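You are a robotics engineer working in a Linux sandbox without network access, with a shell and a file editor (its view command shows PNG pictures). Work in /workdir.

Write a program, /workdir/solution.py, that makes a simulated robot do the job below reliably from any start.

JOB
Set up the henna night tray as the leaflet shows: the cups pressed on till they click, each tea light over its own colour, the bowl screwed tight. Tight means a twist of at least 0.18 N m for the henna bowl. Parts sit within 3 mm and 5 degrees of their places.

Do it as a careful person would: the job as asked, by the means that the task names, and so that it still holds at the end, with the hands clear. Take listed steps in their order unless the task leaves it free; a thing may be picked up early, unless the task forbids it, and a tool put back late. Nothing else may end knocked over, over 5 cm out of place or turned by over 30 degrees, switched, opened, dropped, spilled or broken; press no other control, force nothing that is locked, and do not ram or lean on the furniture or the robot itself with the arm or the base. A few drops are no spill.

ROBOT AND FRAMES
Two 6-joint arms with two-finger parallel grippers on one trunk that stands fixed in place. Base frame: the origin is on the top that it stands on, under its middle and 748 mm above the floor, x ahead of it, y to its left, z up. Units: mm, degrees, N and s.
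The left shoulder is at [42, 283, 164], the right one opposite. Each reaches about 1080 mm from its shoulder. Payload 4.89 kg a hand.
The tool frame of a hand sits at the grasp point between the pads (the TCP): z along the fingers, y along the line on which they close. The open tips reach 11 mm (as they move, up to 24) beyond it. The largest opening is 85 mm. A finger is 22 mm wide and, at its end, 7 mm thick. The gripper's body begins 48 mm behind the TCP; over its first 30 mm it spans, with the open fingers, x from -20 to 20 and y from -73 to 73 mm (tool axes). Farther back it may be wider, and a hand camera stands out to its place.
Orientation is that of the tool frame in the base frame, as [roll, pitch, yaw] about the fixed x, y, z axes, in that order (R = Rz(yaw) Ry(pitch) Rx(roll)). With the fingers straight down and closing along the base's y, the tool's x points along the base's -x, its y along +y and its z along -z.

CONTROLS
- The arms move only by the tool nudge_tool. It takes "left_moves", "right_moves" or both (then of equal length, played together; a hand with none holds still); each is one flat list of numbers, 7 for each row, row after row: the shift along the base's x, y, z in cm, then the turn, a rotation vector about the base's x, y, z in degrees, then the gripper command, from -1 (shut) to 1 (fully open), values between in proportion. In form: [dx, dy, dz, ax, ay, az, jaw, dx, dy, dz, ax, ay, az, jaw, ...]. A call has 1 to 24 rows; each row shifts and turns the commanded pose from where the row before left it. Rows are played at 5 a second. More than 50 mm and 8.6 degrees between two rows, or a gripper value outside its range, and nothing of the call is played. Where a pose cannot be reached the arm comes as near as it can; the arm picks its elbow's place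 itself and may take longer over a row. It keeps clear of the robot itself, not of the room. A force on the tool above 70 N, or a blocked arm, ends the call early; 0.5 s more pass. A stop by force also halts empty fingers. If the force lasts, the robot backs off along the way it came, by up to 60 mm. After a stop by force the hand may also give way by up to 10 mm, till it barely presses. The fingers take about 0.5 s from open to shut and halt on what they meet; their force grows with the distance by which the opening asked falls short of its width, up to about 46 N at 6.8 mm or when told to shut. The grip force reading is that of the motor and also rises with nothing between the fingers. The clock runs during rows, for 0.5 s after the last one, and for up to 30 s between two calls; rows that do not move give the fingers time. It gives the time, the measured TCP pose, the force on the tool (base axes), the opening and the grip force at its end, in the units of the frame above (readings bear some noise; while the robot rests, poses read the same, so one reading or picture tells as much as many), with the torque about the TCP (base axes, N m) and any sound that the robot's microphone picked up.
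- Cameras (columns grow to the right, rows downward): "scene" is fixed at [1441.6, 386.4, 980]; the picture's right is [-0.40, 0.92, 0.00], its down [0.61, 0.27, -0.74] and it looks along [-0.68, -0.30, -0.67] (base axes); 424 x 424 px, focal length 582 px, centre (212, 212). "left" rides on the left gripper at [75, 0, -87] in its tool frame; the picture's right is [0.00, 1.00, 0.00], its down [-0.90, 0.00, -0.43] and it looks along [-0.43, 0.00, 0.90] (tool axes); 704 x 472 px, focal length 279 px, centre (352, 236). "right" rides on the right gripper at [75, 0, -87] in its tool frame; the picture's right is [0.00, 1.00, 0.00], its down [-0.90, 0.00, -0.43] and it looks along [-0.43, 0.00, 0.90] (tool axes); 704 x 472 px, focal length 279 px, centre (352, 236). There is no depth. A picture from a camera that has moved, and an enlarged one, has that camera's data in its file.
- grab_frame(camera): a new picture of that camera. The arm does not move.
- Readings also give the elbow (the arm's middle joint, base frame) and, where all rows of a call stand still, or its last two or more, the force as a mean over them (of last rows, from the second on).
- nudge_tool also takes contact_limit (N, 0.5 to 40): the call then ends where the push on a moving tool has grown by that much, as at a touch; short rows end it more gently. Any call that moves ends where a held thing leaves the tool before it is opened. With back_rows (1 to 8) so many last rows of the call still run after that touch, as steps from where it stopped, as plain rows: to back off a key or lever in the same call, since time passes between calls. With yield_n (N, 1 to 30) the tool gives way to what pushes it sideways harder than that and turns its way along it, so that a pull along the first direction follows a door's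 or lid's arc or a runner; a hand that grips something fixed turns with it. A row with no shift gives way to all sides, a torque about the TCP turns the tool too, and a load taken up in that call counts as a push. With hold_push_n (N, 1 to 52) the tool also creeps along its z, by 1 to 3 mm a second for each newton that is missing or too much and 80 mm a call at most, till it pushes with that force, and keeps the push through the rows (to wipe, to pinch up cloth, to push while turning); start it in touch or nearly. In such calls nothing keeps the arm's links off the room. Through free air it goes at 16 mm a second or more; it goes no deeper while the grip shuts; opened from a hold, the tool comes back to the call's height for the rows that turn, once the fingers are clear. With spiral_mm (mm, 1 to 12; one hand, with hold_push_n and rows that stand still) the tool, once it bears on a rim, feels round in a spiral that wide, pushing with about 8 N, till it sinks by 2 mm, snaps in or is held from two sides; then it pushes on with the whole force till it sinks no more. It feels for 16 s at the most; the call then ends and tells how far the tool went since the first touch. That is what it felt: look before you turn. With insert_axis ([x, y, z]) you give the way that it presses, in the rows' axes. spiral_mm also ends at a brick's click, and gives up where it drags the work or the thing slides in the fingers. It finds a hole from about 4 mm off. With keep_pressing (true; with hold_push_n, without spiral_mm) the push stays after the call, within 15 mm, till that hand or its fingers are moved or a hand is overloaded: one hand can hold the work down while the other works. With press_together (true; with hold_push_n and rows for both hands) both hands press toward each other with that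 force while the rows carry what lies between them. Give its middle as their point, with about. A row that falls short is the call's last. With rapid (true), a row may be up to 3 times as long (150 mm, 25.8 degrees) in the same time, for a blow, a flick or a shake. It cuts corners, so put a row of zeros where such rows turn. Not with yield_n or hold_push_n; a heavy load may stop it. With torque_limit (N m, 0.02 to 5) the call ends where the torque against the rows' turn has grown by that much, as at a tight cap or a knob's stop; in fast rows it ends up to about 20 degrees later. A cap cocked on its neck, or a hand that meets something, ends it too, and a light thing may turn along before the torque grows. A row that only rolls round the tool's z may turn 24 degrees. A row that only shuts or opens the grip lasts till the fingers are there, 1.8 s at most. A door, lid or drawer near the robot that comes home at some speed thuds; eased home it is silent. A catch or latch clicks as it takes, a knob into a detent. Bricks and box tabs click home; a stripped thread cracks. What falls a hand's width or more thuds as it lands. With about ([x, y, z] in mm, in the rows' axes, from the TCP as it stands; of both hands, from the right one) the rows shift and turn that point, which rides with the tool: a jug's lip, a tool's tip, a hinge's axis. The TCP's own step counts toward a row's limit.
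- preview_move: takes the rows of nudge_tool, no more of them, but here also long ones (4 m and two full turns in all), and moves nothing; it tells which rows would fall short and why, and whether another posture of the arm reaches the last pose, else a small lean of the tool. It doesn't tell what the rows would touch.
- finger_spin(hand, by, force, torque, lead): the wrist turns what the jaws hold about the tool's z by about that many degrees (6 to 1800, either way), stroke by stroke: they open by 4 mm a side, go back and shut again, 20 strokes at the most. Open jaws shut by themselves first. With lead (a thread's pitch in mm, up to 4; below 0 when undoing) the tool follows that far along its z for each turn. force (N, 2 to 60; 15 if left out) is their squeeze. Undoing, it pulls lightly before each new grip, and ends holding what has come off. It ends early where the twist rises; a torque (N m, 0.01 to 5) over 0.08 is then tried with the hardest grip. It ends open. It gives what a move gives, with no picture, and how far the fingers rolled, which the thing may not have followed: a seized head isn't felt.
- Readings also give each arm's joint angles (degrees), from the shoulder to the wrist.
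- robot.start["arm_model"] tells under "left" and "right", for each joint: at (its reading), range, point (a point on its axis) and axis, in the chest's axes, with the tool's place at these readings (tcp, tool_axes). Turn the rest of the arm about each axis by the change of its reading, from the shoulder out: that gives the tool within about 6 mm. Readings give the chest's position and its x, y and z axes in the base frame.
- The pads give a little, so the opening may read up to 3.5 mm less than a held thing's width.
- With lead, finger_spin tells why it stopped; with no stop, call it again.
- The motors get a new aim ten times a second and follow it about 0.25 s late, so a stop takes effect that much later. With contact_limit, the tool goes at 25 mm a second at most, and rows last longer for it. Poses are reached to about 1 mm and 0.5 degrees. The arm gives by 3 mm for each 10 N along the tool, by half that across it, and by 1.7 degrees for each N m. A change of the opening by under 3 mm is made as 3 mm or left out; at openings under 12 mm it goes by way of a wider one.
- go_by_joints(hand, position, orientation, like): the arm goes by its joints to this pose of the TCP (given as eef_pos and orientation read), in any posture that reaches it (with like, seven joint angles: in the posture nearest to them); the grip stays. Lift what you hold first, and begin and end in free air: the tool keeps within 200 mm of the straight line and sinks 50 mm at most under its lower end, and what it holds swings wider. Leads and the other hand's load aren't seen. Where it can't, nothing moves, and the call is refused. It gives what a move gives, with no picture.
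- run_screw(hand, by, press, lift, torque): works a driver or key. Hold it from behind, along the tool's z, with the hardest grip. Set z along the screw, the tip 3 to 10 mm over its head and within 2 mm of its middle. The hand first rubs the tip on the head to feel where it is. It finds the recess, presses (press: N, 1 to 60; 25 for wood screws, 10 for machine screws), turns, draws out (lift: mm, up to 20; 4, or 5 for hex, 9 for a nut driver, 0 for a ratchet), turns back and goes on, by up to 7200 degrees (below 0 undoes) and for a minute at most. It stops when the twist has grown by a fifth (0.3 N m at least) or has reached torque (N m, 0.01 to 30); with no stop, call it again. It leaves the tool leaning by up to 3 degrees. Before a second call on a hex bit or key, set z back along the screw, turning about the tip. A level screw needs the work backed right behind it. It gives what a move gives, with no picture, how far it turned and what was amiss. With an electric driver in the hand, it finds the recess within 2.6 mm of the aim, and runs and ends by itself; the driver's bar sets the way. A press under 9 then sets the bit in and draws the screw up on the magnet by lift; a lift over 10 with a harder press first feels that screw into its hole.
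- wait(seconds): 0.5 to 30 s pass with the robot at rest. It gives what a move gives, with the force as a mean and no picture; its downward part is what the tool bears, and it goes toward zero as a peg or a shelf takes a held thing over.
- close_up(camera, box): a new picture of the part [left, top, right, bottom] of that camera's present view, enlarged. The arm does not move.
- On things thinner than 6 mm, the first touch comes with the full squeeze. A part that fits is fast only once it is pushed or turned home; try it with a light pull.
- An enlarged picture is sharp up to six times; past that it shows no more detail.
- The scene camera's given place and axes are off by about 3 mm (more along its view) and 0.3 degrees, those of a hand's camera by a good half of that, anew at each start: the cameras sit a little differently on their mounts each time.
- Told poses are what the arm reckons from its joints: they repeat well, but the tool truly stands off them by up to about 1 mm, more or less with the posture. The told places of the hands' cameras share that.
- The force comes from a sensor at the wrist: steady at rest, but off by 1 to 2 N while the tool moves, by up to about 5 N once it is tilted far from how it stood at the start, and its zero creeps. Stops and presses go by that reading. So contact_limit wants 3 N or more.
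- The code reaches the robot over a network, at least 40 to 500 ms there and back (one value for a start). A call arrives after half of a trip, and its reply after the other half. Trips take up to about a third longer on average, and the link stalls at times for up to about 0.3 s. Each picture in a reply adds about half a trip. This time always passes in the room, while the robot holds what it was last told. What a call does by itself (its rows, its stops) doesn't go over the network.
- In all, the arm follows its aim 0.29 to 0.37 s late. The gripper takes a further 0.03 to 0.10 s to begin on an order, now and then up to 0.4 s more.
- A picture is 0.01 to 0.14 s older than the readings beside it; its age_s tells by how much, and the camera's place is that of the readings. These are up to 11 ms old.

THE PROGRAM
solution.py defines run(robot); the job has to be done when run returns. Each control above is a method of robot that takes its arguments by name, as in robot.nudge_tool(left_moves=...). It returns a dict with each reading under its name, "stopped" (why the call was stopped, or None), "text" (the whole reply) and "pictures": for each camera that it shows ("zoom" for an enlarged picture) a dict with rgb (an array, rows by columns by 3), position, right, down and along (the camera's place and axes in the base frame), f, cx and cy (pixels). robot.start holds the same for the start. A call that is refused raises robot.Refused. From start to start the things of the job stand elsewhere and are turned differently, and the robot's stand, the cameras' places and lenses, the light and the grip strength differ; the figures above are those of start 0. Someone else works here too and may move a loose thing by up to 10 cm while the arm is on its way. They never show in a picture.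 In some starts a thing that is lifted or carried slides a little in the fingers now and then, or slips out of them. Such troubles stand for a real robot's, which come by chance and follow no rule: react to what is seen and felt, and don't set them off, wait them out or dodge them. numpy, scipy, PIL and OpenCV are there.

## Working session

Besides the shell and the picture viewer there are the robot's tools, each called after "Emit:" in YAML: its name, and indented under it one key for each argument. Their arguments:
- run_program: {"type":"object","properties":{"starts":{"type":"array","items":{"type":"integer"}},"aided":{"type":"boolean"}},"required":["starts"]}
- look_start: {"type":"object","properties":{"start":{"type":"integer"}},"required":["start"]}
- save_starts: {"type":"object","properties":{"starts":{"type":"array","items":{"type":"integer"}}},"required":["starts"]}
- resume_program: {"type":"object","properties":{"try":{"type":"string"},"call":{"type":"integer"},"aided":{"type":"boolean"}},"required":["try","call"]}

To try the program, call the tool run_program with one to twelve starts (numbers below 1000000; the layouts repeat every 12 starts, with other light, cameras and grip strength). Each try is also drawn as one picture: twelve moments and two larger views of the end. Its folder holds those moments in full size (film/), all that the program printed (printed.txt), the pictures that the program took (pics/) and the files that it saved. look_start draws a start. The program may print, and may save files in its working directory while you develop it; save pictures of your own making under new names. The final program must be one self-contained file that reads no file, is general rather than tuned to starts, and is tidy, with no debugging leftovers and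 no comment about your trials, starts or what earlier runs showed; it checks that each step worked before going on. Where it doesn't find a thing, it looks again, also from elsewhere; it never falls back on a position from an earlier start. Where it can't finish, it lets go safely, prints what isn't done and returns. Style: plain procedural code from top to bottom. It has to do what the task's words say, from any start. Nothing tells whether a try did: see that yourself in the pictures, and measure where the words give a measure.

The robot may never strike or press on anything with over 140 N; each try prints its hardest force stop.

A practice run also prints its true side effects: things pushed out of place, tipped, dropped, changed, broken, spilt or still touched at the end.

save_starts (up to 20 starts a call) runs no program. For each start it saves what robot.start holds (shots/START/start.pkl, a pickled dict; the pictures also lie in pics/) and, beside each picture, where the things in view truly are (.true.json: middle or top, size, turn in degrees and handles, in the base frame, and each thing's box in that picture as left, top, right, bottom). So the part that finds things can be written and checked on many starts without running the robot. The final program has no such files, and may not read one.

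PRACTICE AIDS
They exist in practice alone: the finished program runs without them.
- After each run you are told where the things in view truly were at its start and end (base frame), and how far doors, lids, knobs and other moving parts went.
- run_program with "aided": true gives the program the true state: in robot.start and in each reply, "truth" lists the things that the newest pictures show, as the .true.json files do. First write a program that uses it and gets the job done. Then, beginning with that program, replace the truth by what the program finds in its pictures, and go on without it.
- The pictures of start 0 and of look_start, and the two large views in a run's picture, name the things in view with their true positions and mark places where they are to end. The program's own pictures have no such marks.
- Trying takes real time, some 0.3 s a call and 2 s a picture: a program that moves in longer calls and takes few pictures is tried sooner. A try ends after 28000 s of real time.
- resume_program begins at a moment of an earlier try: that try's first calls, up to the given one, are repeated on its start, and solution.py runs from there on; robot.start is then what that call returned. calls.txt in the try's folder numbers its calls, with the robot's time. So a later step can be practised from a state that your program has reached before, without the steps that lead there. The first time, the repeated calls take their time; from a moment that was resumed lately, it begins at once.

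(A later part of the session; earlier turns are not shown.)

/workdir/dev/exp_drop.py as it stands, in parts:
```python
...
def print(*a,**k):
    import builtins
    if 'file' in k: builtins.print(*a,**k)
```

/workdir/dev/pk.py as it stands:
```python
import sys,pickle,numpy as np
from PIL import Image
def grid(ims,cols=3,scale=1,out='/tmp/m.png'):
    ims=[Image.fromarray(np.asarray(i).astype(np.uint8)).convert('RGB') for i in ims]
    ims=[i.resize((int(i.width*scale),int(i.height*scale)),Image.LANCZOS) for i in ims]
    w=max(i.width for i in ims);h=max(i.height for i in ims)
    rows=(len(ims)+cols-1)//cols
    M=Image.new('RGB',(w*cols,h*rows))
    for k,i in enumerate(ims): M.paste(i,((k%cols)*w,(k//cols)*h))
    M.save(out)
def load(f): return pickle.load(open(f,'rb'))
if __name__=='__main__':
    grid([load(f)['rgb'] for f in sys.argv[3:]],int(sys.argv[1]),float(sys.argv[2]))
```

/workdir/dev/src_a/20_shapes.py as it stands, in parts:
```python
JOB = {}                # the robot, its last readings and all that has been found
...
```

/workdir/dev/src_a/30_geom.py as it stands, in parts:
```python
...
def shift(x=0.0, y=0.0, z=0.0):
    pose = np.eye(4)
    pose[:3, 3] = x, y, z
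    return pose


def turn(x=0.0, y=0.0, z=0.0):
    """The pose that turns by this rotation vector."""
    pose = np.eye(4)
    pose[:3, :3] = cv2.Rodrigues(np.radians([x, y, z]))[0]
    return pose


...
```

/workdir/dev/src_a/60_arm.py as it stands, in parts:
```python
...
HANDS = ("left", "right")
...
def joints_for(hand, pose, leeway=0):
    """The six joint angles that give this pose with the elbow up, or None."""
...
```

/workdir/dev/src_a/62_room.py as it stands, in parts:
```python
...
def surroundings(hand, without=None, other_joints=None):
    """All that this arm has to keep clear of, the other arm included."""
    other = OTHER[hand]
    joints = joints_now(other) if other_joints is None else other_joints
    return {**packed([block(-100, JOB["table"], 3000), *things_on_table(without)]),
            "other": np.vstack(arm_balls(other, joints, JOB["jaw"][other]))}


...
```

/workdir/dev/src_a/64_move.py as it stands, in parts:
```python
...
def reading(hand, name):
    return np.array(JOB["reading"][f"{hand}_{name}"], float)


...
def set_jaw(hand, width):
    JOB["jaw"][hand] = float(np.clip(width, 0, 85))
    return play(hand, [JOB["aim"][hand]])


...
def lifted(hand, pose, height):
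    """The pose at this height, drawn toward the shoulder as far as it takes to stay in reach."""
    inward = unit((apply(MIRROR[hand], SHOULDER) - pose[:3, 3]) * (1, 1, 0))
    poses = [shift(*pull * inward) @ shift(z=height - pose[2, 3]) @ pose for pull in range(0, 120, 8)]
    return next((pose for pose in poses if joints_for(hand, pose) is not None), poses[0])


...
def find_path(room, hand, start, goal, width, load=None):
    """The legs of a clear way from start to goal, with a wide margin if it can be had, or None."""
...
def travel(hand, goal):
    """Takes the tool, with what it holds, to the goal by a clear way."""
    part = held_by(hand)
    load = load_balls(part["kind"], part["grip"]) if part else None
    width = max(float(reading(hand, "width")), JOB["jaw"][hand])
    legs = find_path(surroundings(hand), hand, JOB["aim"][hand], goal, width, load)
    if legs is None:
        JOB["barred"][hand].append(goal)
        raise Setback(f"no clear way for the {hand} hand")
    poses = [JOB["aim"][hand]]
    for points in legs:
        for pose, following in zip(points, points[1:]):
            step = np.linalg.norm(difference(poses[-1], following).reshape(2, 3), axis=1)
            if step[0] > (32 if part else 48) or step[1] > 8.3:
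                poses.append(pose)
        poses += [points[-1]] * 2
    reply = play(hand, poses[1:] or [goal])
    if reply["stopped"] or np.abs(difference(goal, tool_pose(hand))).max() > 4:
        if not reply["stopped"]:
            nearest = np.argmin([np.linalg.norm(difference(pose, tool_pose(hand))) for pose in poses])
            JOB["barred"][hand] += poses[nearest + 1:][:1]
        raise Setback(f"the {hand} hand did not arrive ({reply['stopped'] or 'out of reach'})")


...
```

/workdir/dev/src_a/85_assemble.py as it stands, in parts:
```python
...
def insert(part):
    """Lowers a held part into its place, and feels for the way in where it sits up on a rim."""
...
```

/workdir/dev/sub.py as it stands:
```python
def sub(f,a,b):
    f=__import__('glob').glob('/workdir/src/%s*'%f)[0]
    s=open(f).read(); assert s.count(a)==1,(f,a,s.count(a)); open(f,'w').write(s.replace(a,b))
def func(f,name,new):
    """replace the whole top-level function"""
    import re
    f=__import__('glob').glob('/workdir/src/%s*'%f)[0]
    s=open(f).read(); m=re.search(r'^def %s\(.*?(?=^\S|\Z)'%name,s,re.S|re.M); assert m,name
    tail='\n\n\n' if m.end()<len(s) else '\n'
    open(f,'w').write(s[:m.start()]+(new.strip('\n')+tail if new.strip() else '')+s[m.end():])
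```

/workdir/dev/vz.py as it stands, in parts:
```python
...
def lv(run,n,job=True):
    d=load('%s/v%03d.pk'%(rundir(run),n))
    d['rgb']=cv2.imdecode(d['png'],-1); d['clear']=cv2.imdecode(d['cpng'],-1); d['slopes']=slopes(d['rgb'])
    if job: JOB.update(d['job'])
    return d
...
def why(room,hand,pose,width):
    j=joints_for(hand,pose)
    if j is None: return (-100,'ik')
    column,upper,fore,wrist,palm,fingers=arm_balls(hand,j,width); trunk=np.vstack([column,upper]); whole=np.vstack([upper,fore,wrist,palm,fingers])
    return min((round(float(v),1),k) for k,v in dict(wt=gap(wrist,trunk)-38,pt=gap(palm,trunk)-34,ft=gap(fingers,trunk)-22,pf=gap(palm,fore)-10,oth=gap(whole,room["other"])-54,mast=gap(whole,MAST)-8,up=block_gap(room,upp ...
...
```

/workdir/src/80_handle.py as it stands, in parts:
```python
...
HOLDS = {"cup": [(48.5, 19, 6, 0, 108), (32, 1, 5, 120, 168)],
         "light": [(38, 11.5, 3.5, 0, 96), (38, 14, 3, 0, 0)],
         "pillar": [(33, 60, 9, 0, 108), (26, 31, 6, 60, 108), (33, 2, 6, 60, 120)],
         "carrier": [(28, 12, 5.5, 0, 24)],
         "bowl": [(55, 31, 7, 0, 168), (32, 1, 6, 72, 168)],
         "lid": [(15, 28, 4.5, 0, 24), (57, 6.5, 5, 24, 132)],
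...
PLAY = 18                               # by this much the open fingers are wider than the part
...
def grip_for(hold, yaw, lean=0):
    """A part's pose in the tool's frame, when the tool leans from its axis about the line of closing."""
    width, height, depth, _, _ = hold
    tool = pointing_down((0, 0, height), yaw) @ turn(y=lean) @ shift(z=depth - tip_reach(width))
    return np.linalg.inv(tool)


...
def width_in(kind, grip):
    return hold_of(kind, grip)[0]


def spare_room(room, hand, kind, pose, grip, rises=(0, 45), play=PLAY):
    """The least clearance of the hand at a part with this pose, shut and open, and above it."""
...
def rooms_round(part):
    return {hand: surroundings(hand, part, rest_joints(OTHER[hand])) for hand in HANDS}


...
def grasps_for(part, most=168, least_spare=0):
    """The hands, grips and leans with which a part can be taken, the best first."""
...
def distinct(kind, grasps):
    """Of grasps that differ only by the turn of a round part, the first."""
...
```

```bash
cd /workdir && cat dev/c26.py; cat rv; cat plan | head -30; ls runs/033_start29 | head -20; ./lg 33 29 205 219 200 | head -50
```

```text
from cases import *
C=[(0,328,'cone',(392,114,9)),(4,389,'cone',(315,64,52)),(5,250,'bowl',(485,156,18)),(5,348,'cone',(466,112,13)),(6,276,'light',(456,153,8)),(6,403,'bowl',(428,401,26)),(6,425,'lid',(503,23,14)),(8,349,'cone',(335,71,5)),(8,389,'cone',(510,-21,0)),(11,236,'light',(350,-161,26)),(14,418,'cone',(295,-10,4)),(21,417,'cone',None)]
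def first_views(run,s,c):
    for l in open(rundir((run,str(s)))+'/log.txt'):
        m=re.match(r'\[(\d+) v(\d+)',l)
        if m and int(m[1])>=c:
            if 'TRUTH' in l: T=eval(l.split('TRUTH')[1])
            if '= overlook' in l:
                vs=[int(x) for x in re.findall(r'v(\d+)',l.split('->')[1])]; a=re.search(r'\(\[(.*?)\], (\d+)',l)
                V=[lv((run,str(s)),n) for n in vs]; JOB['barred']={h:[] for h in HANDS}
                return V,np.array(eval(a[1])),int(a[2]),T
if __name__=='__main__':
    ims=[]
    for s,c,k,t in C:
        V,mid,rad,T=first_views(26,s,c)
        if t is None: print(T); t=min((x[0] for x in T),key=lambda x:apart(np.array(x),mid))
        ims.append(crop(V[0],np.array(t,float),95,size=300))
    grid(ims,4)
#!/bin/bash
# rv RUN START VIEW FROM TO : build that resumes at a saved view
cd /workdir; python3 - "$@" <<'P'
import sys,pickle,glob
run,s,v,a,b=map(int,sys.argv[1:6])
d=glob.glob('runs/%03d_start%d'%(run,s))[0]; V=pickle.load(open(d+'/v%03d.pk'%v,'rb')); J=V['job']; J['searched']={}; J['refuted']=[]
open('/tmp/ck.py','w').write('\nCK=%r\nFROM,TO=%d,%d\n'%(pickle.dumps((J,V['call'],v)),a,b))
print(d,'call',V['call'],'set',sorted(p['step'] for p in J['parts'] if p['state']=='set'))
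P
./mk dev/hooks.py /tmp/ck.py dev/exp_main.py
./par dev/t_plan.py | sed -E 's/ (cu|li|pi|ca|bo|co):([lr])( |$)/ \2\3/g; s/ (cu|li|pi|ca|bo|co):([lr])( |$)/\2\3/g'
calls.txt
ck_0.pk
ck_1.pk
ck_2.pk
ck_3.pk
ck_4.pk
ck_5.pk
ck_6.pk
ck_7.pk
ck_8.pk
film
film.png
log.txt
pics
printed.txt
solution.py
v001.pk
v002.pk
v003.pk
v004.pk
[205 v59]  l 15  [673.8,137.8,190.9] [180.0,-0.2,30.1] F [-0.9,0.8,0.1] Mz 0.02 w 85.0 0.1 
[207 v60] TRUTH [([715.0,264.0,10.0],98)]
[207 v61] = overlook ([628.46,215.43,10.41],170,180) -> (v59,v60,v61)  
[207 v61] = take_stock ((((v59,v60,v61),[628.46,215.43,10.41],170))) -> () borne 0.87 
[207 v61] > make_room (pillar)
[207 v61] = make_room (pillar) -> False  
[207 v61] = choose_grasp ((pillar),[0.0,0.0,0.0] t0.0/0 y0.0) -> (<pillar red loose [744.1,275.6,5.8] t81.9/-157 y-138.7>,left,[26.8,-0.0,33.1] t120.0/180 y180.0,[699.0,252.7,15.4] t90.0/-120 y-120.0)
[207 v61] > pick (pillar,left,[26.8,-0.0,33.1] t120.0/180 y180.0)
[208 v61]  l 8  [709.8,262.4,70.9] [177.0,-22.1,24.1] F [-0.1,-0.7,0.5] Mz 0.05 w 44.1 0.0 
[209 v62] !! measure Setback(the pillar is no longer where it was) 
[209 v62] > back_off (left)
[210 v62]  l 10 {cl: 15} [709.7,262.7,116.1] [177.0,-22.1,24.1] F [-0.1,-0.8,0.3] Mz 0.03 w 44.1 0.1 
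[210 v62] > back_off (right)
[210 v62] > seek (pillar)
[210 v62] > overlook ([715.78,263.69,10.41],170,180)
[211 v62]  l 8  [671.2,341.1,190.4] [179.8,-0.1,29.9] F [-0.1,-0.6,0.3] Mz 0.01 w 85.0 0.1 
[213 v63]  l 13  [637.6,219.2,190.0] [-179.9,0.1,120.2] F [-0.5,0.2,0.4] Mz 0.01 w 85.0 0.1 
[215 v64] TRUTH [([715.0,264.0,10.0],98)]
[215 v65] = overlook ([715.78,263.69,10.41],170,180) -> (v63,v64,v65) borne 0.99 
[215 v65] = take_stock ((((v63,v64,v65),[715.78,263.69,10.41],170))) -> () borne 0.84 
[215 v65] > make_room (pillar)
[215 v65] = make_room (pillar) -> False  
[215 v65] = choose_grasp ((pillar),[0.0,0.0,0.0] t0.0/0 y0.0) -> (<pillar red loose [743.8,275.5,5.5] t81.6/-157 y-116.3>,left,[44.6,-0.0,54.2] t132.0/180 y158.2,[683.5,225.9,-1.6] t0.0/0 y75.0)  
[215 v65] > pick (pillar,left,[44.6,-0.0,54.2] t132.0/180 y158.2)
[215 v65] !! pick Setback(no clear way for the left hand) 
[215 v65] > back_off (left)
[216 v65]  l 1  [637.5,219.4,190.1] [-179.9,0.1,120.2] F [-0.4,0.1,0.4] Mz 0.0 w 85.0 0.1 
[217 v65]  l 10 {cl: 15} [637.4,219.5,235.5] [-179.9,0.1,120.2] F [-1.0,0.3,0.5] Mz 0.02 w 85.0 0.1 
[217 v65] > back_off (right)
[217 v65] > seek (pillar)
[217 v65] > make_room (pillar)
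[217 v65] = make_room (pillar) -> False  
[217 v65] = choose_grasp ((pillar),[0.0,0.0,0.0] t0.0/0 y0.0) -> (<pillar red loose [743.8,275.5,5.5] t81.6/-157 y-116.3>,left,[-44.6,-0.0,54.2] t132.0/0 y-21.8,[683.5,225.9,-1.6] t0.0/0 y75.0)  
[217 v65] > pick (pillar,left,[-44.6,-0.0,54.2] t132.0/0 y-21.8)
[217 v65] !! pick Setback(no clear way for the left hand) 
[217 v65] > back_off (left)
[218 v65]  l 1  [637.4,219.5,235.4] [-179.9,0.1,120.2] F [-1.2,0.2,0.4] Mz 0.01 w 85.0 0.2 
[218 v65] > back_off (right)
[218 v65] > seek (pillar)
[218 v65] > make_room (pillar)
[218 v65] = make_room (pillar) -> False  
[218 v65] = choose_grasp ((pillar),[0.0,0.0,0.0] t0.0/0 y0.0) -> (<pillar red loose [743.8,275.5,5.5] t81.6/-157 y-116.3>,right,[-44.6,-0.0,54.2] t132.0/0 y-21.8,[683.5,225.9,-1.6] t0.0/0 y105.0)  
[218 v65] > pick (pillar,right,[-44.6,-0.0,54.2] t132.0/0 y-21.8)
[219 v65]  l 18  [160.2,237.2,708.4] [179.8,0.2,158.4] F [-1.1,0.7,-0.1] Mz 0.0 w 85.0 0.1 
[219 v65] !! pick Setback(no clear way for the right hand) 
[219 v65] > back_off (left)
[219 v65] > back_off (right)
```

```bash
cd /workdir && cat src/62_room.py src/90_run.py
```

```text
# ---------------------------------------------------------------- keeping clear
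# The robot is taken as balls, rows [centre, radius]. The things are taken as blocks
# (pose, half length, half width, rounding, half height): boxes with round upright edges.

def balls(start, end, radius):
    """A rod made of overlapping balls."""
    count = int(np.linalg.norm(np.subtract(end, start)) / radius * 1.3) + 2
    return np.c_[np.linspace(start, end, count), np.full(count, radius)]


def posed_balls(pose, rods):
    return np.c_[apply(pose, rods[:, :3]), rods[:, 3]]


def gap(some, others):
    return (cdist(some[:, :3], others[:, :3]) - some[:, 3:] - others[:, 3]).min()


def block(low, high, rounding, half_length=0.0, half_width=0.0, pose=np.eye(4)):
    return pose @ shift(z=(low + high) / 2), half_length, half_width, rounding, (high - low) / 2


COLUMN = balls(SHOULDER * (1, 1, 0), SHOULDER, 64)
LINKS = [np.vstack([balls((0, 0, 0), (0, 156, 0), 61), balls((0, 138, 0), (0, 138, 400), 50),
                    balls((0, 138, 80), (0, 138, 105), 51)]),
         np.vstack([balls((0, 20, 0), (0, 150, 0), 60), balls((0, 7, 0), (0, 7, 392), 42)]),
         np.vstack([balls((0, -15, 0), (0, 134, 0), 42), balls((-15, 134, 0), (100, 134, 0), 42)])]
MAST = np.vstack([balls((0, 0, 0), (0, 0, 30), 56), balls((15, 0, 65), (-85, 0, 65), 38),
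                  balls((-20, 0, 90), (-180, 0, 800), 24)])
BLOCKS = {
    "cup": [block(0, 24, 24.5)],
    "light": [block(0, 16, 19)],
    "pillar": [block(0, 62, 17)],
    "carrier": [block(0, 5, 14.5, SOCKET_RING, 0), block(0, 5, 14.5, 0, SOCKET_RING), block(0, 18, 14)],
    "bowl": [block(0, 11, 16), block(11, 40, 28.5)],
    "lid": [block(0, 12, 28.5), block(12, 20, 20), block(20, 38, 8)],
    "cone": [block(0, 120, 12)],
    "tray": [block(-FLOOR, 0, TRAY_RADIUS), block(0, ROD_TOP, 6)]
            + [block(0, 11, 0, 4, 26, turn(z=22.5 * k) @ shift(132)) for k in range(16)]
            + [block(0, 8, 4, pose=peg_place(k)) for k in range(4)]
            + [block(0, 8, 10, pose=turn(z=90 * k) @ shift(SOCKET_RING)) for k in range(4)],
}


@functools.lru_cache(maxsize=None)
def gripper_balls(width):
    """The hand with its camera and its plug box, and the fingers, in the tool's frame."""
    half, tip = width / 2, tip_reach(width)
    finger = np.vstack([balls((-7, half + 3.5, tip - 4), (7, half + 3.5, tip - 4), 4),
                        balls((-5, half + 6, tip - 12), (5, half + 6, tip - 12), 6.5),
                        balls((0, half + 9, tip - 22), (0, half + 9, tip - 32), 11),
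                        balls((0, half + 13, tip - 46), (0, half + 15, tip - 58), 17)])
    palm = np.vstack([balls((0, 0, -88), (0, 0, -HAND_LENGTH), 40),
                      balls((0, -32 - 0.4 * half, -63), (0, 32 + 0.4 * half, -63), 24),
                      balls((80, 0, -98), (50, 0, -115), 30),
                      balls((-42, 0, -108), (-42, 0, -140), 26)])
    return palm, np.vstack([finger, finger * (1, -1, 1, 1)])


def arm_balls(hand, joints, width):
    """The column, upper arm, forearm, wrist, hand and fingers of an arm."""
    frames = link_frames(hand, joints)
    links = [COLUMN, *LINKS, *gripper_balls(round(width))]
    return [posed_balls(*link) for link in zip([MIRROR[hand], *frames, frames[3]], links)]


def packed(blocks):
    return {"frames": np.linalg.inv([piece[0] for piece in blocks])[:, :3],
            "sizes": np.array([piece[1:] for piece in blocks]).T[..., None]}


def things_on_table(without=None):
    """The arms' plates, the fixtures, the tray and the parts, as blocks; less a part or "leaflet"."""
    plates = [block(0, 8, 0, 110, 110, shift(*apply(MIRROR[hand], SHOULDER)[:2], JOB["table"]))
              for hand in HANDS]
    fixtures = [piece for name, piece in JOB["fixtures"].items()
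                if without != "leaflet" or name not in ("sheet", "foot")]
    things = [("tray", JOB["tray"])] + [(part["kind"], part["pose"]) for part in JOB["parts"]
                                        if part is not without and part["state"] != "held"]
    pieces = [(pose @ piece[0], *piece[1:]) for kind, pose in things for piece in BLOCKS[kind]]
    return plates + fixtures + pieces


def surroundings(hand, without=None, other_joints=None):
    """All that this arm has to keep clear of, the other arm included."""
    other = OTHER[hand]
    joints = joints_now(other) if other_joints is None else other_joints
    return {**packed([block(-100, JOB["table"], 3000), *things_on_table(without)]),
            "other": np.vstack(arm_balls(other, joints, JOB["jaw"][other]))}


def block_gaps(room, rods):
    """For each block, the gap to the nearest ball; a centre inside counts by its depth from the side."""
    x, y, z = np.abs(room["frames"] @ np.c_[rods[:, :3], np.ones(len(rods))].T).swapaxes(0, 1)
    half_length, half_width, rounding, half_height = room["sizes"]
    x, y, z = x - half_length, y - half_width, z - half_height
    aside = np.where((x > 0) & (y > 0), np.hypot(x, y), np.maximum(x, y)) - rounding
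    return (np.where(z > 0, np.hypot(np.maximum(aside, 0), z), aside) - rods[:, 3]).min(axis=1)


def block_gap(room, rods):
    return block_gaps(room, rods).min()


def clearance(room, hand, pose, width, load=None, margin=0):
    """The room to spare with the tool at this pose; below 0 where it may not go.

    The margin is the further distance that the hand is to keep from the things.
    """
    joints = joints_for(hand, pose)
    if joints is None:
        return -100.0
    column, upper, fore, wrist, palm, fingers = arm_balls(hand, joints, width)
    if load is not None:
        fingers = np.vstack([fingers, posed_balls(pose, load)])
    trunk, arm = np.vstack([column, upper]), np.vstack([fore, wrist, palm])
    whole = np.vstack([upper, arm, fingers])
    return min(gap(wrist, trunk) - 38, gap(palm, trunk) - 34, gap(fingers, trunk) - 22,
               gap(palm, fore) - 10, gap(whole, room["other"]) - 54, gap(whole, MAST) - 8,
               block_gap(room, upper), block_gap(room, arm) - 6 - margin,
               block_gap(room, fingers) - 1 - margin,
               *(np.linalg.norm(difference(pose, barred)) - 20 for barred in JOB["barred"][hand]))



# ---------------------------------------------------------------- the job

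def begin(robot):
    JOB.clear()
    JOB.update(robot=robot, reading=robot.start, parts=[], mats=[], fixtures={}, tray=np.eye(4), table=0.0,
               jaw=dict.fromkeys(HANDS, 85.0), mount={camera: np.eye(4) for camera in ("scene", *HANDS)})
    JOB.update({"last seen": {}, "searched": {}, "refuted": []})
    JOB["aim"] = {hand: tool_pose(hand) for hand in HANDS}
    JOB["lenses"] = {camera: {**picture, "rgb": None, "size": picture["rgb"].shape[:2]}
                     for camera, picture in robot.start["pictures"].items()}


def back_off(hand):
    """Lifts a hand clear after a setback; fingers that hold no part open first."""
    if has_lost(hand) or not held_by(hand):
        if 2 < reading(hand, "width") - JOB["jaw"][hand]:
            set_jaw(hand, reading(hand, "width") + PLAY)
    if JOB["aim"][hand][2, 3] < JOB["table"] + 200:
        glide(hand, lifted(hand, JOB["aim"][hand], JOB["aim"][hand][2, 3] + 45), 5, contact_limit=15)


def empty_hands():
    for part in filter(None, map(held_by, HANDS)):
        set_aside(part)


def persist(action, *arguments):
    """Tries an action till it works; tells whether it did.

    Tool poses that could not be reached stay barred for the next few attempts.
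    """
    for attempt in range(9):
        if attempt % 5 == 0:
            JOB["barred"] = {hand: [] for hand in HANDS}
        try:
            for hand in HANDS if attempt else ():
                back_off(hand)
            if attempt in (2, 4, 6):
                empty_hands()
            action(*arguments)
            return True
        except Setback as setback:
            print(f"Setback: {setback}.")
    return False


def run(robot):
    begin(robot)
    if not (persist(get_bearings) and persist(survey)):
        print("Not done: all steps, as the things could not be found.")
        return
    undone = list(enumerate(steps()))
    while undone and persist(carry_out, undone[0][0], *undone[0][1]):
        undone.pop(0)
    for _, (kind, colour, _) in undone:
        print(f"Not done: setting a {colour + ' ' if colour else ''}{kind}.")
    for hand in HANDS if undone else ():
        persist(back_off, hand)
    if not persist(empty_hands):
        print("Not done: putting down what the hand holds.")
    if not persist(put_leaflet_back):
        print("Not done: putting the leaflet back.")
    for hand in HANDS:
        if not persist(park, hand):
            print(f"Not done: parking the {hand} arm.")
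```

```bash
cd /workdir && cat dev/vz.py | head -60; cat dev/cases.py | head -40; grep -n "def why" -A22 -r dev/*.py | head -40
```

```text
import sys,glob,pickle,types
import numpy as np, cv2
from pk import grid,load
np.set_printoptions(suppress=True,linewidth=200,precision=2)
exec(compile(''.join(open(f).read() for f in sorted(glob.glob('/workdir/src/*.py'))),'all','exec'),globals())
def draw(view,kind,pose,im=None,reach=.8):
    im=np.ascontiguousarray(view['rgb']).copy() if im is None else im
    P,N,g,px,_=match_edges(view,kind,pose,reach)
    for q,gg in zip(project(view,P),g):
        cv2.circle(im,tuple((q*16).round().astype(int).tolist()),20,(0,255,255) if abs(gg)<.3+.6*px else (255,255,255),-1,cv2.LINE_AA,4)
    return im
def pp(pose): return '%s tilt %.1f az %.0f yaw %.1f'%(pose[:3,3].round(2),tilt_of(pose),bearing(pose[:3,2]),bearing(pose[:3,0]))
def resid(kind,pose,views):
    out={}
    for v in views:
        P,N,g,px,_=match_edges(v,kind,pose,1.0); L=apply(np.linalg.inv(pose),P); n=N@pose[:3,:3]
        for l,nn,gg in zip(L,n,g):
            r=np.hypot(*l[:2])
            if np.isfinite(gg): out.setdefault((round(r,1),round(l[2],1)),[]).append((nn[:2]@l[:2]/r,nn[2],gg))
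    for k,v in out.items():
        v=np.array(v)
        if len(v)>12:
            w=np.ones(len(v))
            for i in range(8):
                s=np.linalg.lstsq(np.r_[v[:,:2]*w[:,None],np.eye(2)*.3],np.r_[v[:,2]*w,0,0],rcond=None)[0]; e=v[:,:2]@s-v[:,2]; w=1/(1+(e/.15)**2)**.5
            print('   ',tuple(map(float,k)),len(v),'dr,dz',s,'res %.2f'%np.median(abs(e)))
def rundir(run): return sorted(glob.glob('/workdir/runs/%03d_start%s'%(run if isinstance(run,tuple) else (run,'*'))))[0]
def lv(run,n,job=True):
    d=load('%s/v%03d.pk'%(rundir(run),n))
    d['rgb']=cv2.imdecode(d['png'],-1); d['clear']=cv2.imdecode(d['cpng'],-1); d['slopes']=slopes(d['rgb'])
    if job: JOB.update(d['job'])
    return d
def nviews(run): return len(glob.glob(rundir(run)+'/v*.pk'))
KN={'candle cup':'cup','tea light':'light','turned pillar':'pillar','cone carrier':'carrier','henna bowl':'bowl','domed lid':'lid','bridal henna cone':'cone','henna tray':'tray'}
def truth(run):
    t=load(rundir(run)+'/truth.pk')
    return t
def crop(view,centre,rad,things=(),size=360):
    c=project(view,centre); d=(centre-view['eye'][:3,3])@view['eye'][:3,2]; h=rad*view['f']/max(d,1); k=size/2/h
    M=np.array([[k,0,size/2-k*c[0]],[0,k,size/2-k*c[1]]])
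    im=cv2.warpAffine(view['rgb'],M,(size,size),flags=cv2.INTER_CUBIC); cl=cv2.warpAffine(view['clear'],M,(size,size),flags=cv2.INTER_NEAREST)
    im[cl==0]=im[cl==0]//2+np.uint8([0,0,90])
    for kind,pose in things:
        P,N,g,px,_=match_edges(view,kind,pose,.8)
        for q,gg in zip(project(view,P)*k+M[:,2],g):
            cv2.circle(im,tuple((q*16).round().astype(int).tolist()),16,(0,255,255) if abs(gg)<.3+.6*px else (255,255,255),-1,cv2.LINE_AA,4)
    return im
M15={'right':shift(-.27,-.59,-2.3)@turn(-.09,.12,-.17),'left':shift(.73,.17,1.2)@turn(-.04,.16,-.11)}
def oldview(f,cam):
    p=load(f); told=told_place(p); rgb=np.ascontiguousarray(p['rgb'])
    return {'rgb':rgb,'slopes':slopes(rgb),'eye':told@M15[cam],'f':p['f'],'middle':np.array([p['cx'],p['cy']])-.5,'clear':np.ones(rgb.shape[:2],np.uint8),'p':p}
def why(room,hand,pose,width):
    j=joints_for(hand,pose)
    if j is None: return (-100,'ik')
    column,upper,fore,wrist,palm,fingers=arm_balls(hand,j,width); trunk=np.vstack([column,upper]); whole=np.vstack([upper,fore,wrist,palm,fingers])
    return min((round(float(v),1),k) for k,v in dict(wt=gap(wrist,trunk)-38,pt=gap(palm,trunk)-34,ft=gap(fingers,trunk)-22,pf=gap(palm,fore)-10,oth=gap(whole,room["other"])-54,mast=gap(whole,MAST)-8,up=block_gap(room,upper),fore=block_gap(room,fore)-6,wr=block_gap(room,wrist)-6,palm=block_gap(room,palm)-6,fing=block_gap(room,fingers)-1).items())
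JOB['barred']={h:[] for h in HANDS}
from vz import *
import re
def case(run,start,call):
    """state and views at the first take_stock after the call that led to a grasp choice"""
    L=open(rundir((run,str(start)))+'/log.txt').read().split('\n'); vs=None
    for l in L:
        m=re.match(r'\[(\d+) v(\d+)',l)
        if not m or int(m[1])<call: continue
        if '!! DROP' in l and vs is None: kind=l.split('DROP ')[1].split()[0]
        if '= overlook' in l: 
            vs=[int(x) for x in re.findall(r'v(\d+)',l.split('->')[1])]; a=re.search(r'\(\[(.*?)\], (\d+)',l); mid=np.array(eval(a[1])); rad=int(a[2])
            if 'first' not in locals(): first=(vs,mid,rad)
        if vs and ('make_room' in l or 'choose_grasp' in l):
            views=[lv((run,str(start)),n) for n in vs]; k=re.search(r'loose \[(.*?)\] t([\d.]+)/(-?\d+)',l)
            pose=shift(*eval(k[1]))@turn(z=float(k[3]))@turn(y=float(k[2]))
            part=dict(kind=kind,pose=pose,colour=None,state='loose'); JOB['parts'].append(part); JOB['barred']={h:[] for h in HANDS}
            return part,views,mid,rad
        if 'STEP FAILED' in l: break
    vs,mid,rad=first
    return dict(kind=kind),[lv((run,str(start)),n) for n in vs],mid,rad
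BLOCKED=[(1,166),(1,389),(4,245),(5,325),(5,461),(6,391),(6,410),(6,431),(7,416),(8,255),(15,104),(15,727)]
LOST=[(0,450,(313,75,53)),(10,363,(477,107,24)),(11,81,(488,-142,22)),(14,423,(108,115,57)),(15,625,(483,20,135)),(21,424,(312,-77,27))]
dev/vz.py:52:def why(room,hand,pose,width):
dev/vz.py-53-    j=joints_for(hand,pose)
dev/vz.py-54-    if j is None: return (-100,'ik')
dev/vz.py-55-    column,upper,fore,wrist,palm,fingers=arm_balls(hand,j,width); trunk=np.vstack([column,upper]); whole=np.vstack([upper,fore,wrist,palm,fingers])
dev/vz.py-56-    return min((round(float(v),1),k) for k,v in dict(wt=gap(wrist,trunk)-38,pt=gap(palm,trunk)-34,ft=gap(fingers,trunk)-22,pf=gap(palm,fore)-10,oth=gap(whole,room["other"])-54,mast=gap(whole,MAST)-8,up=block_gap(room,upper),fore=block_gap(room,fore)-6,wr=block_gap(room,wrist)-6,palm=block_gap(room,palm)-6,fing=block_gap(room,fingers)-1).items())
dev/vz.py-57-JOB['barred']={h:[] for h in HANDS}
```

```bash
cd /workdir && cat > dev/c29.py <<'E'
from vz import *
v=lv((33,'29'),65); JOB['barred']={h:[] for h in HANDS}
pose=shift(743.8,275.5,5.5)@turn(z=-157)@turn(y=81.6)
part=dict(kind='pillar',pose=pose,colour=None,state='loose',play=PLAY)
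print([(p['kind'],p['state'],p['pose'][:3,3].round()) for p in JOB['parts'] if p['state']!='set'])
if not any(p['kind']=='pillar' for p in JOB['parts']): JOB['parts'].append(part)
print(JOB.keys())
for hand,grip,lean in itertools.islice(distinct('pillar',grasps_for(part)),4):
    w=width_in('pillar',grip)+PLAY
    goal=shift(z=45)@pose@np.linalg.inv(grip)
    room=surroundings(hand)
    print(hand,lean,w,goal[:3,3],why(room,hand,goal,w),why(room,hand,goal,85),joints_for(hand,goal))
    print([ (h,why(room,hand,lifted(hand,goal,h),85)) for h in (100,130,160,200)])
E
./py dev/c29.py
```

```text
[('lid', 'loose', array([ 302., -187.,   -1.])), ('carrier', 'loose', array([629., 122.,  -2.])), ('bowl', 'loose', array([750., 145.,  -1.])), ('cone', 'loose', array([545., 245.,  -1.])), ('cone', 'loose', array([584., 276.,  -1.])), ('cone', 'loose', array([624., 308.,  -1.])), ('cone', 'loose', array([506., 214.,  -1.]))]
dict_keys(['barred', 'reading', 'parts', 'mats', 'fixtures', 'tray', 'table', 'jaw', 'mount', 'last seen', 'searched', 'refuted', 'aim', 'lenses', 'leaflet', 'leaflet home', 'borne'])
left 60 44 [709.62 260.99  71.36] (9.7, 'palm') (4.7, 'palm') [   5.94   29.2   104.63  152.94  100.26 -152.79]
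[(100, (18.4, 'up')), (130, (22.0, 'up')), (160, (25.2, 'up')), (200, (29.0, 'up'))]
left 60 44 [709.62 260.99  71.36] (9.7, 'palm') (4.7, 'palm') [  5.94  29.2  104.63 152.94 100.26  27.21]
[(100, (18.4, 'up')), (130, (22.0, 'up')), (160, (25.2, 'up')), (200, (29.0, 'up'))]
right 60 44 [709.62 260.99  71.36] (-121.8, 'oth') (-121.8, 'oth') [ 39.74  62.48  42.23 125.47  96.09  15.62]
[(100, (-123.1, 'oth')), (130, (-123.9, 'oth')), (160, (-123.2, 'oth')), (200, (-123.9, 'oth'))]
right 60 51 [736.21 272.28  66.62] (-130.7, 'oth') (-130.7, 'oth') [ 39.2   68.59  30.69 120.09  95.89  15.11]
[(100, (-124.3, 'oth')), (130, (-124.8, 'oth')), (160, (-128.6, 'oth')), (200, (-126.8, 'oth'))]
```

```bash
cd /workdir && cat >> dev/c29.py <<'E'
print('---')
hand='left'; room=surroundings(hand)
for yaw in range(0,360,5):
  for side in (1,-1):
    grip=grip_for(HOLDS['pillar'][0],yaw,side*48)
    s=spare_room(rooms_round(part)[hand],hand,'pillar',pose,grip)
    if s>-1:
        goal=shift(z=45)@pose@np.linalg.inv(grip)
        print(yaw,side,round(s,1),goal[:3,3],why(room,hand,goal,51),why(room,hand,goal,85), find_path(room,hand,JOB['aim'][hand],goal,85) is not None, find_path(room,hand,JOB['aim'][hand],goal,51) is not None)
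E
./py dev/c29.py | sed -n '/---/,$p'; grep -n 'JOB\["jaw"\]' src/*.py
```

```text
---
170 -1 -0.5 [682.7  247.6   70.79] (4.0, 'palm') (-2.8, 'fing') True True
350 1 -0.5 [682.7  247.6   70.79] (4.0, 'palm') (-2.8, 'fing') True True
src/62_room.py:90:            "other": np.vstack(arm_balls(other, joints, JOB["jaw"][other]))}
src/64_move.py:37:    jaw = JOB["jaw"][hand] / 42.5 - 1
src/64_move.py:68:    JOB["jaw"][hand] = float(np.clip(width, 0, 85))
src/64_move.py:155:    width = max(float(reading(hand, "width")), JOB["jaw"][hand])
src/70_survey.py:223:        JOB["jaw"][hand] = 85.0
src/80_handle.py:238:        spares = [clearance(room, hand, shift(*step) @ start, JOB["jaw"][hand], load) for step in steps]
src/80_handle.py:253:    JOB["jaw"][hand] = width + part["play"]
src/82_leaflet.py:68:    JOB["jaw"][hand] = 45.0
src/85_assemble.py:117:    JOB["jaw"][hand] = width_in(kind, part["grip"]) + PLAY
src/85_assemble.py:120:        if clearance(surroundings(hand), hand, pose, JOB["jaw"][hand]) > -3:
src/85_assemble.py:196:    set_jaw(hand, JOB["jaw"][hand])
src/90_run.py:18:        if 2 < reading(hand, "width") - JOB["jaw"][hand]:
```

```bash
cd /workdir && cat > /tmp/e.py <<'E'
import sys; sys.path.insert(0,'dev')
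from sub import *
sub('64','''    legs = find_path(surroundings(hand), hand, JOB["aim"][hand], goal, width, load)
    if legs is None:
''','''    legs = find_path(surroundings(hand), hand, JOB["aim"][hand], goal, width, load)
    if legs is None and not part and width > JOB["jaw"][hand] + 2:
        set_jaw(hand, JOB["jaw"][hand])
        legs = find_path(surroundings(hand), hand, JOB["aim"][hand], goal, float(reading(hand, "width")))
    if legs is None:
''')
E
./py /tmp/e.py; for s in 94 95 50; do echo "== $s"; ./ev 33 $s | grep -n "DROP" | tail -3; n=$(./ev 33 $s | grep "DROP cone" | head -1 | sed -E 's/^\[([0-9]+).*/\1/'); ./ev 33 $s $n | cut -c1-150 | head -32; done
```

```text
== 94
78:[289 v86] !! DROP bowl [629,229,131] t39/34
90:[333 v96] !! DROP lid [583,-135,152] t0.1/100
120:[424 v122] !! DROP cone [539,241,120] t0.7/26
[424 v122] !! DROP cone [539,241,120] t0.7/26
[424 v122] !! line_up Setback('dropped') 
[429 v125] = CG (<cone [530,257,7.7] t84/-61>,left,[60,-0.0,104] t144/180,None)  
[431 v126] = measure (<cone [530,257,4.6] t84/-61>,left,103) -> 2.57 borne 0.83 
[432 v126] !! pick Setback('the fingers met something on their way to the cone') 
[433 v126] = CG (<cone [530,257,4.6] t84/-61>,left,[-76,-0.0,89] t132/0,None)  
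[436 v127] = measure (<cone [530,257,6.3] t84/-61>,left,103) -> 1.27 borne 0.90 
[438 v128] = measure (<cone [532,255,2.9] t82/-61>,left,103) -> 2.18 borne 0.99 
[440 v129] = measure (<cone [533,253,0.9] t80/-62>,left,103) -> 2.71 borne 0.95 
[442 v130] = measure (<cone [532,252,-2.7] t78/-60>,left,103) -> 0.63 borne 0.94 
[465 v133] SEAT True cone [-0.79  0.34  0.15] 1.39 0.76
[465 v133] CHECKPOINT 16 call 465
== 95
93:[331 v91] !! DROP bowl [149,246,27] t0.0/-117
115:[404 v110] !! DROP cone [307,18,142] t0.4/-53
126:[431 v119] !! DROP cone [235,17,96] t0.0/113
[404 v110] !! DROP cone [307,18,142] t0.4/-53
[404 v110] !! line_up Setback('dropped') 
[409 v113] = CG (<cone [59,93,2.5] t0.9/45>,right,[-0.0,-0.0,118] t180/90,None)  
[411 v114] = measure (<cone [62,94,1.8] t0.7/-173>,right,103) -> 0.91 borne 0.87 
[413 v115] = measure (<cone [61,94,2.2] t0.2/28>,right,103) -> 0.39 borne 0.93 
[423 v117] SEAT True cone [ 1.12 -0.48  0.08] 1.07 0.78
[423 v117] CHECKPOINT 14 call 423
[423 v117] = CG (<cone [15,124,3.3] t4.8/22>,right,[-0.0,-0.0,118] t180/90,None)  
[425 v118] = measure (<cone [23,128,2.6] t0.1/54>,right,103) -> 0.82 borne 0.95 
[427 v119] = measure (<cone [23,128,2.1] t0.2/-56>,right,103) -> 0.57 borne 0.90 
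[430 v119]    . nudge_ r 10  [236,17,215] [180,-0.3,148] F [0.0,-0.1,-0.1] Mz 0.02 w 37 0.0 ['heard: thud']
[431 v119] !! DROP cone [235,17,96] t0.0/113
[431 v119] !! line_up Setback('dropped') 
[436 v122] = CG (<cone [186,33,26] t98/-27>,left,[41,-0.0,26] t96/180,[148,134,5.2] t85/-30)  
[439 v123] = measure (<cone [186,33,25] t97/-26>,left,42) -> 0.51 borne 0.69 
[441 v124] = measure (<cone [186,33,25] t97/-26>,left,42) -> 0.49 borne 0.74 
[444 v124] > put_down (<cone [186,33,25] t97/-26>,[148,134,5.2] t85/-30)
[449 v124] = CG (<cone [148,134,4.8] t85/-30>,left,[76,-0.0,89] t132/180,None)  
[451 v125] !! measure Setback('the cone is no longer where it was') 
[462 v131] = CG (<cone [149,134,5.1] t85/-21>,right,[60,-0.0,104] t144/180,None)  
[465 v132] = measure (<cone [148,134,2.2] t84/-21>,right,103) -> 2.51 borne 0.80 
[467 v133] = measure (<cone [148,134,2.2] t84/-21>,right,103) -> 0.35 borne 0.84 
[477 v135] SEAT True cone [ 0.49  0.51 -0.73] 0.37 0.82
[477 v135] CHECKPOINT 15 call 477
[477 v135] !! choose_grasp Setback('the cone cannot be taken where it lies') 
[478 v135] !! choose_grasp Setback('the cone cannot be taken where it lies') 
[478 v135] !! choose_grasp Setback('the cone cannot be taken where it lies') 
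[478 v135] !! choose_grasp Setback('the cone cannot be taken where it lies') 
[478 v135] !! choose_grasp Setback('the cone cannot be taken where it lies') 
[478 v135] !! choose_grasp Setback('the cone cannot be taken where it lies') 
[478 v135] !! choose_grasp Setback('the cone cannot be taken where it lies') 
[478 v135] !! choose_grasp Setback('the cone cannot be taken where it lies') 
== 50
96:[348 v96] !! DROP cone [336,-29,183] t0.3/-72
111:[399 v117] !! DROP cone [223,104,93] t0.1/127
130:[444 v130] !! DROP cone [144,104,92] t0.2/-171
[348 v96] !! DROP cone [336,-29,183] t0.3/-72
[348 v96] !! line_up Setback('dropped') 
[363 v105] = CG (<cone [332,75,-6.5] t39/-37>,right,[-0.0,-0.0,118] t180/90,None)  
[365 v106] !! measure Setback('the cone is no longer where it was') 
[371 v109] = CG (<cone [118,99,0.3] t1.2/-63>,right,[0.0,-0.0,118] t180/90,None)  
[373 v110] = measure (<cone [119,98,0.3] t0.4/176>,right,103) -> 0.51 borne 0.89 
[375 v111] = measure (<cone [119,97,-0.7] t0.2/-37>,right,103) -> 1.34 borne 0.91 
[377 v112] = measure (<cone [119,97,-0.8] t0.2/-28>,right,103) -> 0.08 borne 0.89 
[388 v114] SEAT True cone [-0.56  0.02 -0.3 ] 1.37 0.79
[388 v114] CHECKPOINT 13 call 388
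[388 v114] = CG (<cone [79,131,1.1] t1.0/-65>,right,[-0.0,-0.0,118] t180/90,None)  
[390 v115] = measure (<cone [80,130,2.2] t0.5/-38>,right,103) -> 1.55 borne 0.94 
[392 v116] = measure (<cone [80,130,-0.7] t0.3/153>,right,103) -> 3.22 borne 0.91 
[394 v117] = measure (<cone [80,130,-1.2] t0.2/121>,right,103) -> 0.57 borne 0.88 
[398 v117]    . nudge_ r 12  [223,103,212] [179,-0.1,-157] F [-0.1,-0.6,1.0] Mz 0.0 w 37 0.0 ['heard: thud']
[399 v117] !! DROP cone [223,104,93] t0.1/127
[399 v117] !! line_up Setback('dropped') 
[404 v120] = CG (<cone [224,59,-5.8] t84/35>,right,[102,-0.0,31] t96/180,[218,84,2.4] t85/90)  
[406 v121] = measure (<cone [221,60,-0.4] t87/34>,right,103) -> 1.67 borne 0.85 
[408 v122] = measure (<cone [220,60,0.4] t87/33>,right,103) -> 0.71 borne 0.89 
[410 v122] > put_down (<cone [220,60,0.4] t87/33>,[218,84,2.4] t85/90)
[415 v122] = CG (<cone [218,84,4.7] t85/90>,right,[60,-0.0,104] t144/180,None)  
[417 v123] = measure (<cone [222,86,2.7] t85/86>,right,103) -> 11 borne 0.72 
[419 v124] = measure (<cone [221,85,-1.5] t84/86>,right,103) -> 3.02 borne 0.85 
[420 v124] !! pick Setback('the fingers met something on their way to the cone') 
[421 v124] = CG (<cone [221,85,-1.5] t84/86>,right,[89,-0.0,72] t120/180,None)  
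[423 v125] = measure (<cone [221,87,-4.0] t82/85>,right,103) -> 1.65 borne 0.79 
[425 v126] = measure (<cone [220,86,-3.0] t82/85>,right,103) -> 0.41 borne 0.81 
[436 v128] SEAT True cone [-1.77  0.17 -0.37] 3.39 0.75
[436 v128] CHECKPOINT 14 call 436
[436 v128] = CG (<cone [35,169,1.3] t5.1/-49>,right,[-0.0,-0.0,118] t180/90,None)  
[438 v129] = measure (<cone [42,162,-1.0] t0.4/-103>,right,103) -> 2.40 borne 0.93 
```

```bash
cd /workdir && ./mk && ./lint; wc -l solution.py; grep -n "open(\|truth\|pickle\|imwrite\|start 0\|trial" solution.py; cat src/10_head.py src/85_assemble.py
```

```text
2079 solution.py
2079 solution.py
1192:            trial = nudged(pose, move, centre_of(kind, pose))
1193:            scores = edge_scores(kind, trial, views, offsets)
1194:            best = best_of([best, (shift(*offsets[scores.argmax()]) @ trial, scores.max())])
"""Sets up the henna night tray in the leaflet's order: cups, tea lights, pillar, cone
carrier, bowl, lid, cones.

Things are found by laying their known outlines on the edges in the pictures. The painted
pattern of the tray calibrates the cameras. Lengths are in mm and angles in degrees; a pose
is a 4 x 4 matrix, and a part's origin is the middle of its foot, with z along its axis.
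"""
import functools
import itertools

import cv2
import numpy as np
from scipy import ndimage
from scipy.optimize import least_squares
from scipy.spatial.distance import cdist
from scipy.spatial.transform import Rotation



# ---------------------------------------------------------------- putting the parts together

# How far above its place each kind of part first meets what takes it.
ENTRY = {"cup": 8, "light": 10, "pillar": 89, "carrier": 27, "bowl": 9, "lid": 6, "cone": 67}
# How far above its place it may at most be when the fingers have set it down.
SHORT = {"cup": 3, "light": 6, "pillar": 2.5, "carrier": 3, "bowl": 4.8, "lid": 3, "cone": 3}
TIGHT = 0.3             # N m: well over what the bowl needs, as the reading is unsteady


def bodies_of(kind, pose):
    """A part as convex sets of points, for what it hides."""
    bodies, signs = [], np.array(list(itertools.product((-1, 1), repeat=3)))
    for middle, half_length, half_width, rounding, half_height in BLOCKS[kind]:
        corners = signs * (half_length, half_width, half_height)
        points = corners[:, None] + circle_edge(rounding + 1, 0, spacing=8)[:, :3]
        bodies.append(apply(pose @ middle, points.reshape(-1, 3)))
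    return bodies


def pose_now(part):
    return tool_pose(part["hand"]) @ part["grip"] if part["state"] == "held" else part["pose"]


def bare(view):
    """The view less all parts."""
    return screened(view, [body for part in JOB["parts"] for body in bodies_of(part["kind"], pose_now(part))])


def measure_tray(view):
    """Finds the tray's pose anew, in this view or, if it has been moved, in wider ones."""
    pose, borne = fit("tray", JOB["tray"], [bare(view)], LEVEL)
    for camera in (view["camera"], "scene"):
        if borne < 0.5:
            wide = bare(look(camera, JOB["tray"][:3, 3], 250))
            pose, borne = fit_tray(wide, spot_tray(wide, JOB["tray"][:3, 3], 280)[0])
    if borne < 0.5:
        raise Setback("the tray is not seen well")
    set_tray(pose)


def over(part, rise):
    """The tool pose that holds the part this far above its place."""
    return JOB["tray"] @ part["place"] @ shift(z=rise) @ np.linalg.inv(part["grip"])


def offset_of(part):
    """Where a part is, as seen from its place."""
    return (np.linalg.inv(JOB["tray"] @ part["place"]) @ pose_now(part))[:3, 3]


def look_at_place(part):
    """A view that shows the part and the tray's pattern round its place; the tray is measured in it."""
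    floor = apply(JOB["tray"], part["place"][:3, 3] * (1, 1, 0))
    middle = (centre_of(part["kind"], pose_now(part)) + floor) / 2
    view = look(part["hand"], middle, 60 if part["kind"] in ("cup", "light") else 100)
    measure_tray(view)
    return view


def line_up(part, place):
    """Brings a held part right over its place."""
    kind, hand = part["kind"], part["hand"]
    for _ in range(4):
        cost, part["place"] = best_seat(surroundings(hand), hand, kind, place, part["grip"])
        if cost == np.inf:
            raise Setback(f"the {kind} cannot be set in this grip")
        travel(hand, over(part, ENTRY[kind] + 14))
        check_hold(hand)
        measure_grip(part, look_at_place(part))
        if np.hypot(*offset_of(part)[:2]) < 4 and tilt_of(pose_now(part)) < 4:
            glide(hand, over(part, ENTRY[kind] + 4), 5)
            return
    raise Setback(f"the {kind} does not come to rest over its place")


def insert(part):
    """Lowers a held part into its place, and feels for the way in where it sits up on a rim."""
    kind, hand = part["kind"], part["hand"]
    feel_to(hand, over(part, SHORT[kind]), 5, 4)
    for force, spiral in ((5, 0), (9, 0), (5, 1.5), (5, 2.5)):
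        if spiral:
            play(hand, [JOB["aim"][hand]] * 3, hold_push_n=8, spiral_mm=spiral, insert_axis=[0, 0, -1])
            JOB["aim"][hand] = tool_pose(hand)
            glide(hand, shift(z=3) @ JOB["aim"][hand], 1.5)
        left = offset_of(part)[2]
        feel_to(hand, shift(z=-left - 5) @ JOB["aim"][hand] if spiral else over(part, -5), force, 1.5)
        left = offset_of(part)[2]
        if left < SHORT[kind]:
            return
    glide(hand, shift(z=ENTRY[kind] + 14 - left) @ JOB["aim"][hand], 6)
    raise Setback(f"the {kind} does not go down into its place")


def is_seated(part):
    """Measures a part that was let go, and tells whether it sits at its place."""
    kind, view = part["kind"], look_at_place(part)
    seat = JOB["tray"] @ part["place"]
    errors = {"cone": [1.6 * heading(angle) for angle in range(0, 360, 45)],
              "carrier": [angle * UP for angle in range(-9, 10, 2)]}.get(kind, [])
    fits = [fit_closely(shape_of(kind, seat), seat @ shift(z=rise) @ turn(*error), view)
            for rise in (0, 3) for error in (0 * UP, *errors)]
    pose, borne = best_of(fits)
    if borne < 0.5:
        return False
    part["pose"] = pose
    x, y, z = offset_of(part)
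    aside, above = {"bowl": (2.5, 5), "cone": (4, 4.5)}.get(kind, (2.5, 2.5))
    return np.hypot(x, y) < aside and z < above and np.linalg.norm(difference(seat, pose)[3:]) < 4.5


def check_seat(part):
    """Makes sure that a part sits at its place, if need be by looks from other sides."""
    kind, hand = part["kind"], part["hand"]
    park(OTHER[hand])
    JOB["jaw"][hand] = width_in(kind, part["grip"]) + PLAY
    for rise, swing in ((40, 0), (70, 45), (70, -45)):
        pose = over(part, rise) @ turn(z=swing)
        if clearance(surroundings(hand), hand, pose, JOB["jaw"][hand]) > -3:
            if np.abs(difference(JOB["aim"][hand], pose)).max() > 8:
                travel(hand, pose)
            if is_seated(part):
                return
    if not part.get("fastened"):
        part["state"] = "loose"
    raise Setback(f"the {kind} is not seen to sit at its place")


def press_cup(part):
    """Presses on a cup's floor with the shut fingers, harder and harder, till it clicks."""
    hand, clicked = part["hand"], False
    yaw = bearing(JOB["aim"][hand][:3, 0])
    touch = pointing_down(apply(part["pose"], (0, 0, CUP_FLOOR + tip_reach(0))), yaw)
    set_jaw(hand, 0)
    if feel_to(hand, shift(z=4) @ touch):
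        raise Setback("the fingers met something on their way into the cup")
    part["fastened"] = True
    for depth in range(4, 29, 4):
        heard = str(glide(hand, shift(z=-depth) @ touch, 1.5).get("heard"))
        clicked = "snap" in heard or "click" in heard
        if clicked or reading(hand, "contact_force")[2] > 52:
            break
    glide(hand, shift(z=25) @ touch, 4)
    if not clicked:
        check_seat(part)
        if offset_of(part)[2] > 0.3:
            raise Setback("the cup did not click")


def unroll(hand):
    """Turns the wrist's last joint to the middle of its range."""
    glide(hand, JOB["aim"][hand] @ turn(z=-MIRROR[hand][1, 1] * joints_now(hand)[5]))


def tighten(hand):
    """Turns what is between the fingers in small steps; tells whether the twist grew high enough.

    The hand bears down meanwhile, so that the tray does not turn along.
    """
    idle, twists = reading(hand, "moment")[2], [0, 0]
    set_jaw(hand, 0)
    glide(hand, shift(z=-2.5) @ JOB["aim"][hand], 1.5)
    while len(twists) < 14 and np.mean(twists[-3:]) < TIGHT:
        play(hand, [shift(z=-0.1) @ JOB["aim"][hand] @ turn(z=2)])
        twists.append(max(reading(hand, "moment")[2] - idle, 0))
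    return np.mean(twists[-3:]) >= TIGHT


def screw_bowl(part):
    """Spins the bowl down its thread till the twist rises, and tightens it."""
    hand = part["hand"]
    unroll(hand)
    grip = grip_for(HOLDS["bowl"][0], bearing(JOB["aim"][hand][:3, 0]))
    if feel_to(hand, shift(*part["pose"][:3, 3]) @ np.linalg.inv(grip)):
        raise Setback("the fingers met something on their way to the bowl")
    part["fastened"] = True
    for _ in range(3):
        if spin(hand, 1000)["stopped"]:
            break
    if is_seated(part) and offset_of(part)[2] > 1:
        spin(hand, -720)
        raise Setback("the bowl does not run down its thread")
    tight = tighten(hand)
    set_jaw(hand, width_in("bowl", grip) + PLAY)
    glide(hand, shift(z=40) @ JOB["aim"][hand], 12)
    if not tight:
        raise Setback("the bowl is not tight yet")


def spin(hand, angle):
    """Turns what is between the fingers along its thread, and brings the open hand back."""
    torque, lead = (0.15, 1.0) if angle > 0 else (0.25, -1.0)
    reply = command("finger_spin", hand=hand, by=angle, force=25, torque=torque, lead=lead)
    JOB["aim"][hand] = tool_pose(hand)
    set_jaw(hand, JOB["jaw"][hand])
    unroll(hand)
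    return reply


def carry_out(number, kind, colour, place):
    """One step of the leaflet, or what is left of it after a setback."""
    part = next((part for part in JOB["parts"] if part["state"] == "set" and part["step"] == number), None)
    if part is None:
        part = fetch(kind, colour, place)
        line_up(part, place)
        insert(part)
        part["step"] = number
        let_go(part["hand"], "set")
    check_seat(part)
    if kind == "cup":
        press_cup(part)
    if kind == "bowl":
        screw_bowl(part)


def steps():
    """The leaflet's steps: kind, colour and place on the tray."""
    return ([("cup", None, peg_place(k)) for k in range(4)]
            + [("light", ("pink", "green")[k % 2], peg_place(k) @ shift(z=CUP_FLOOR)) for k in range(4)]
            + [("pillar", None, np.eye(4)), ("carrier", None, shift(z=62)),
               ("bowl", None, shift(z=80)), ("lid", None, shift(z=114.5))]
            + [("cone", None, turn(z=90 * k) @ shift(SOCKET_RING)) for k in range(4)])
```

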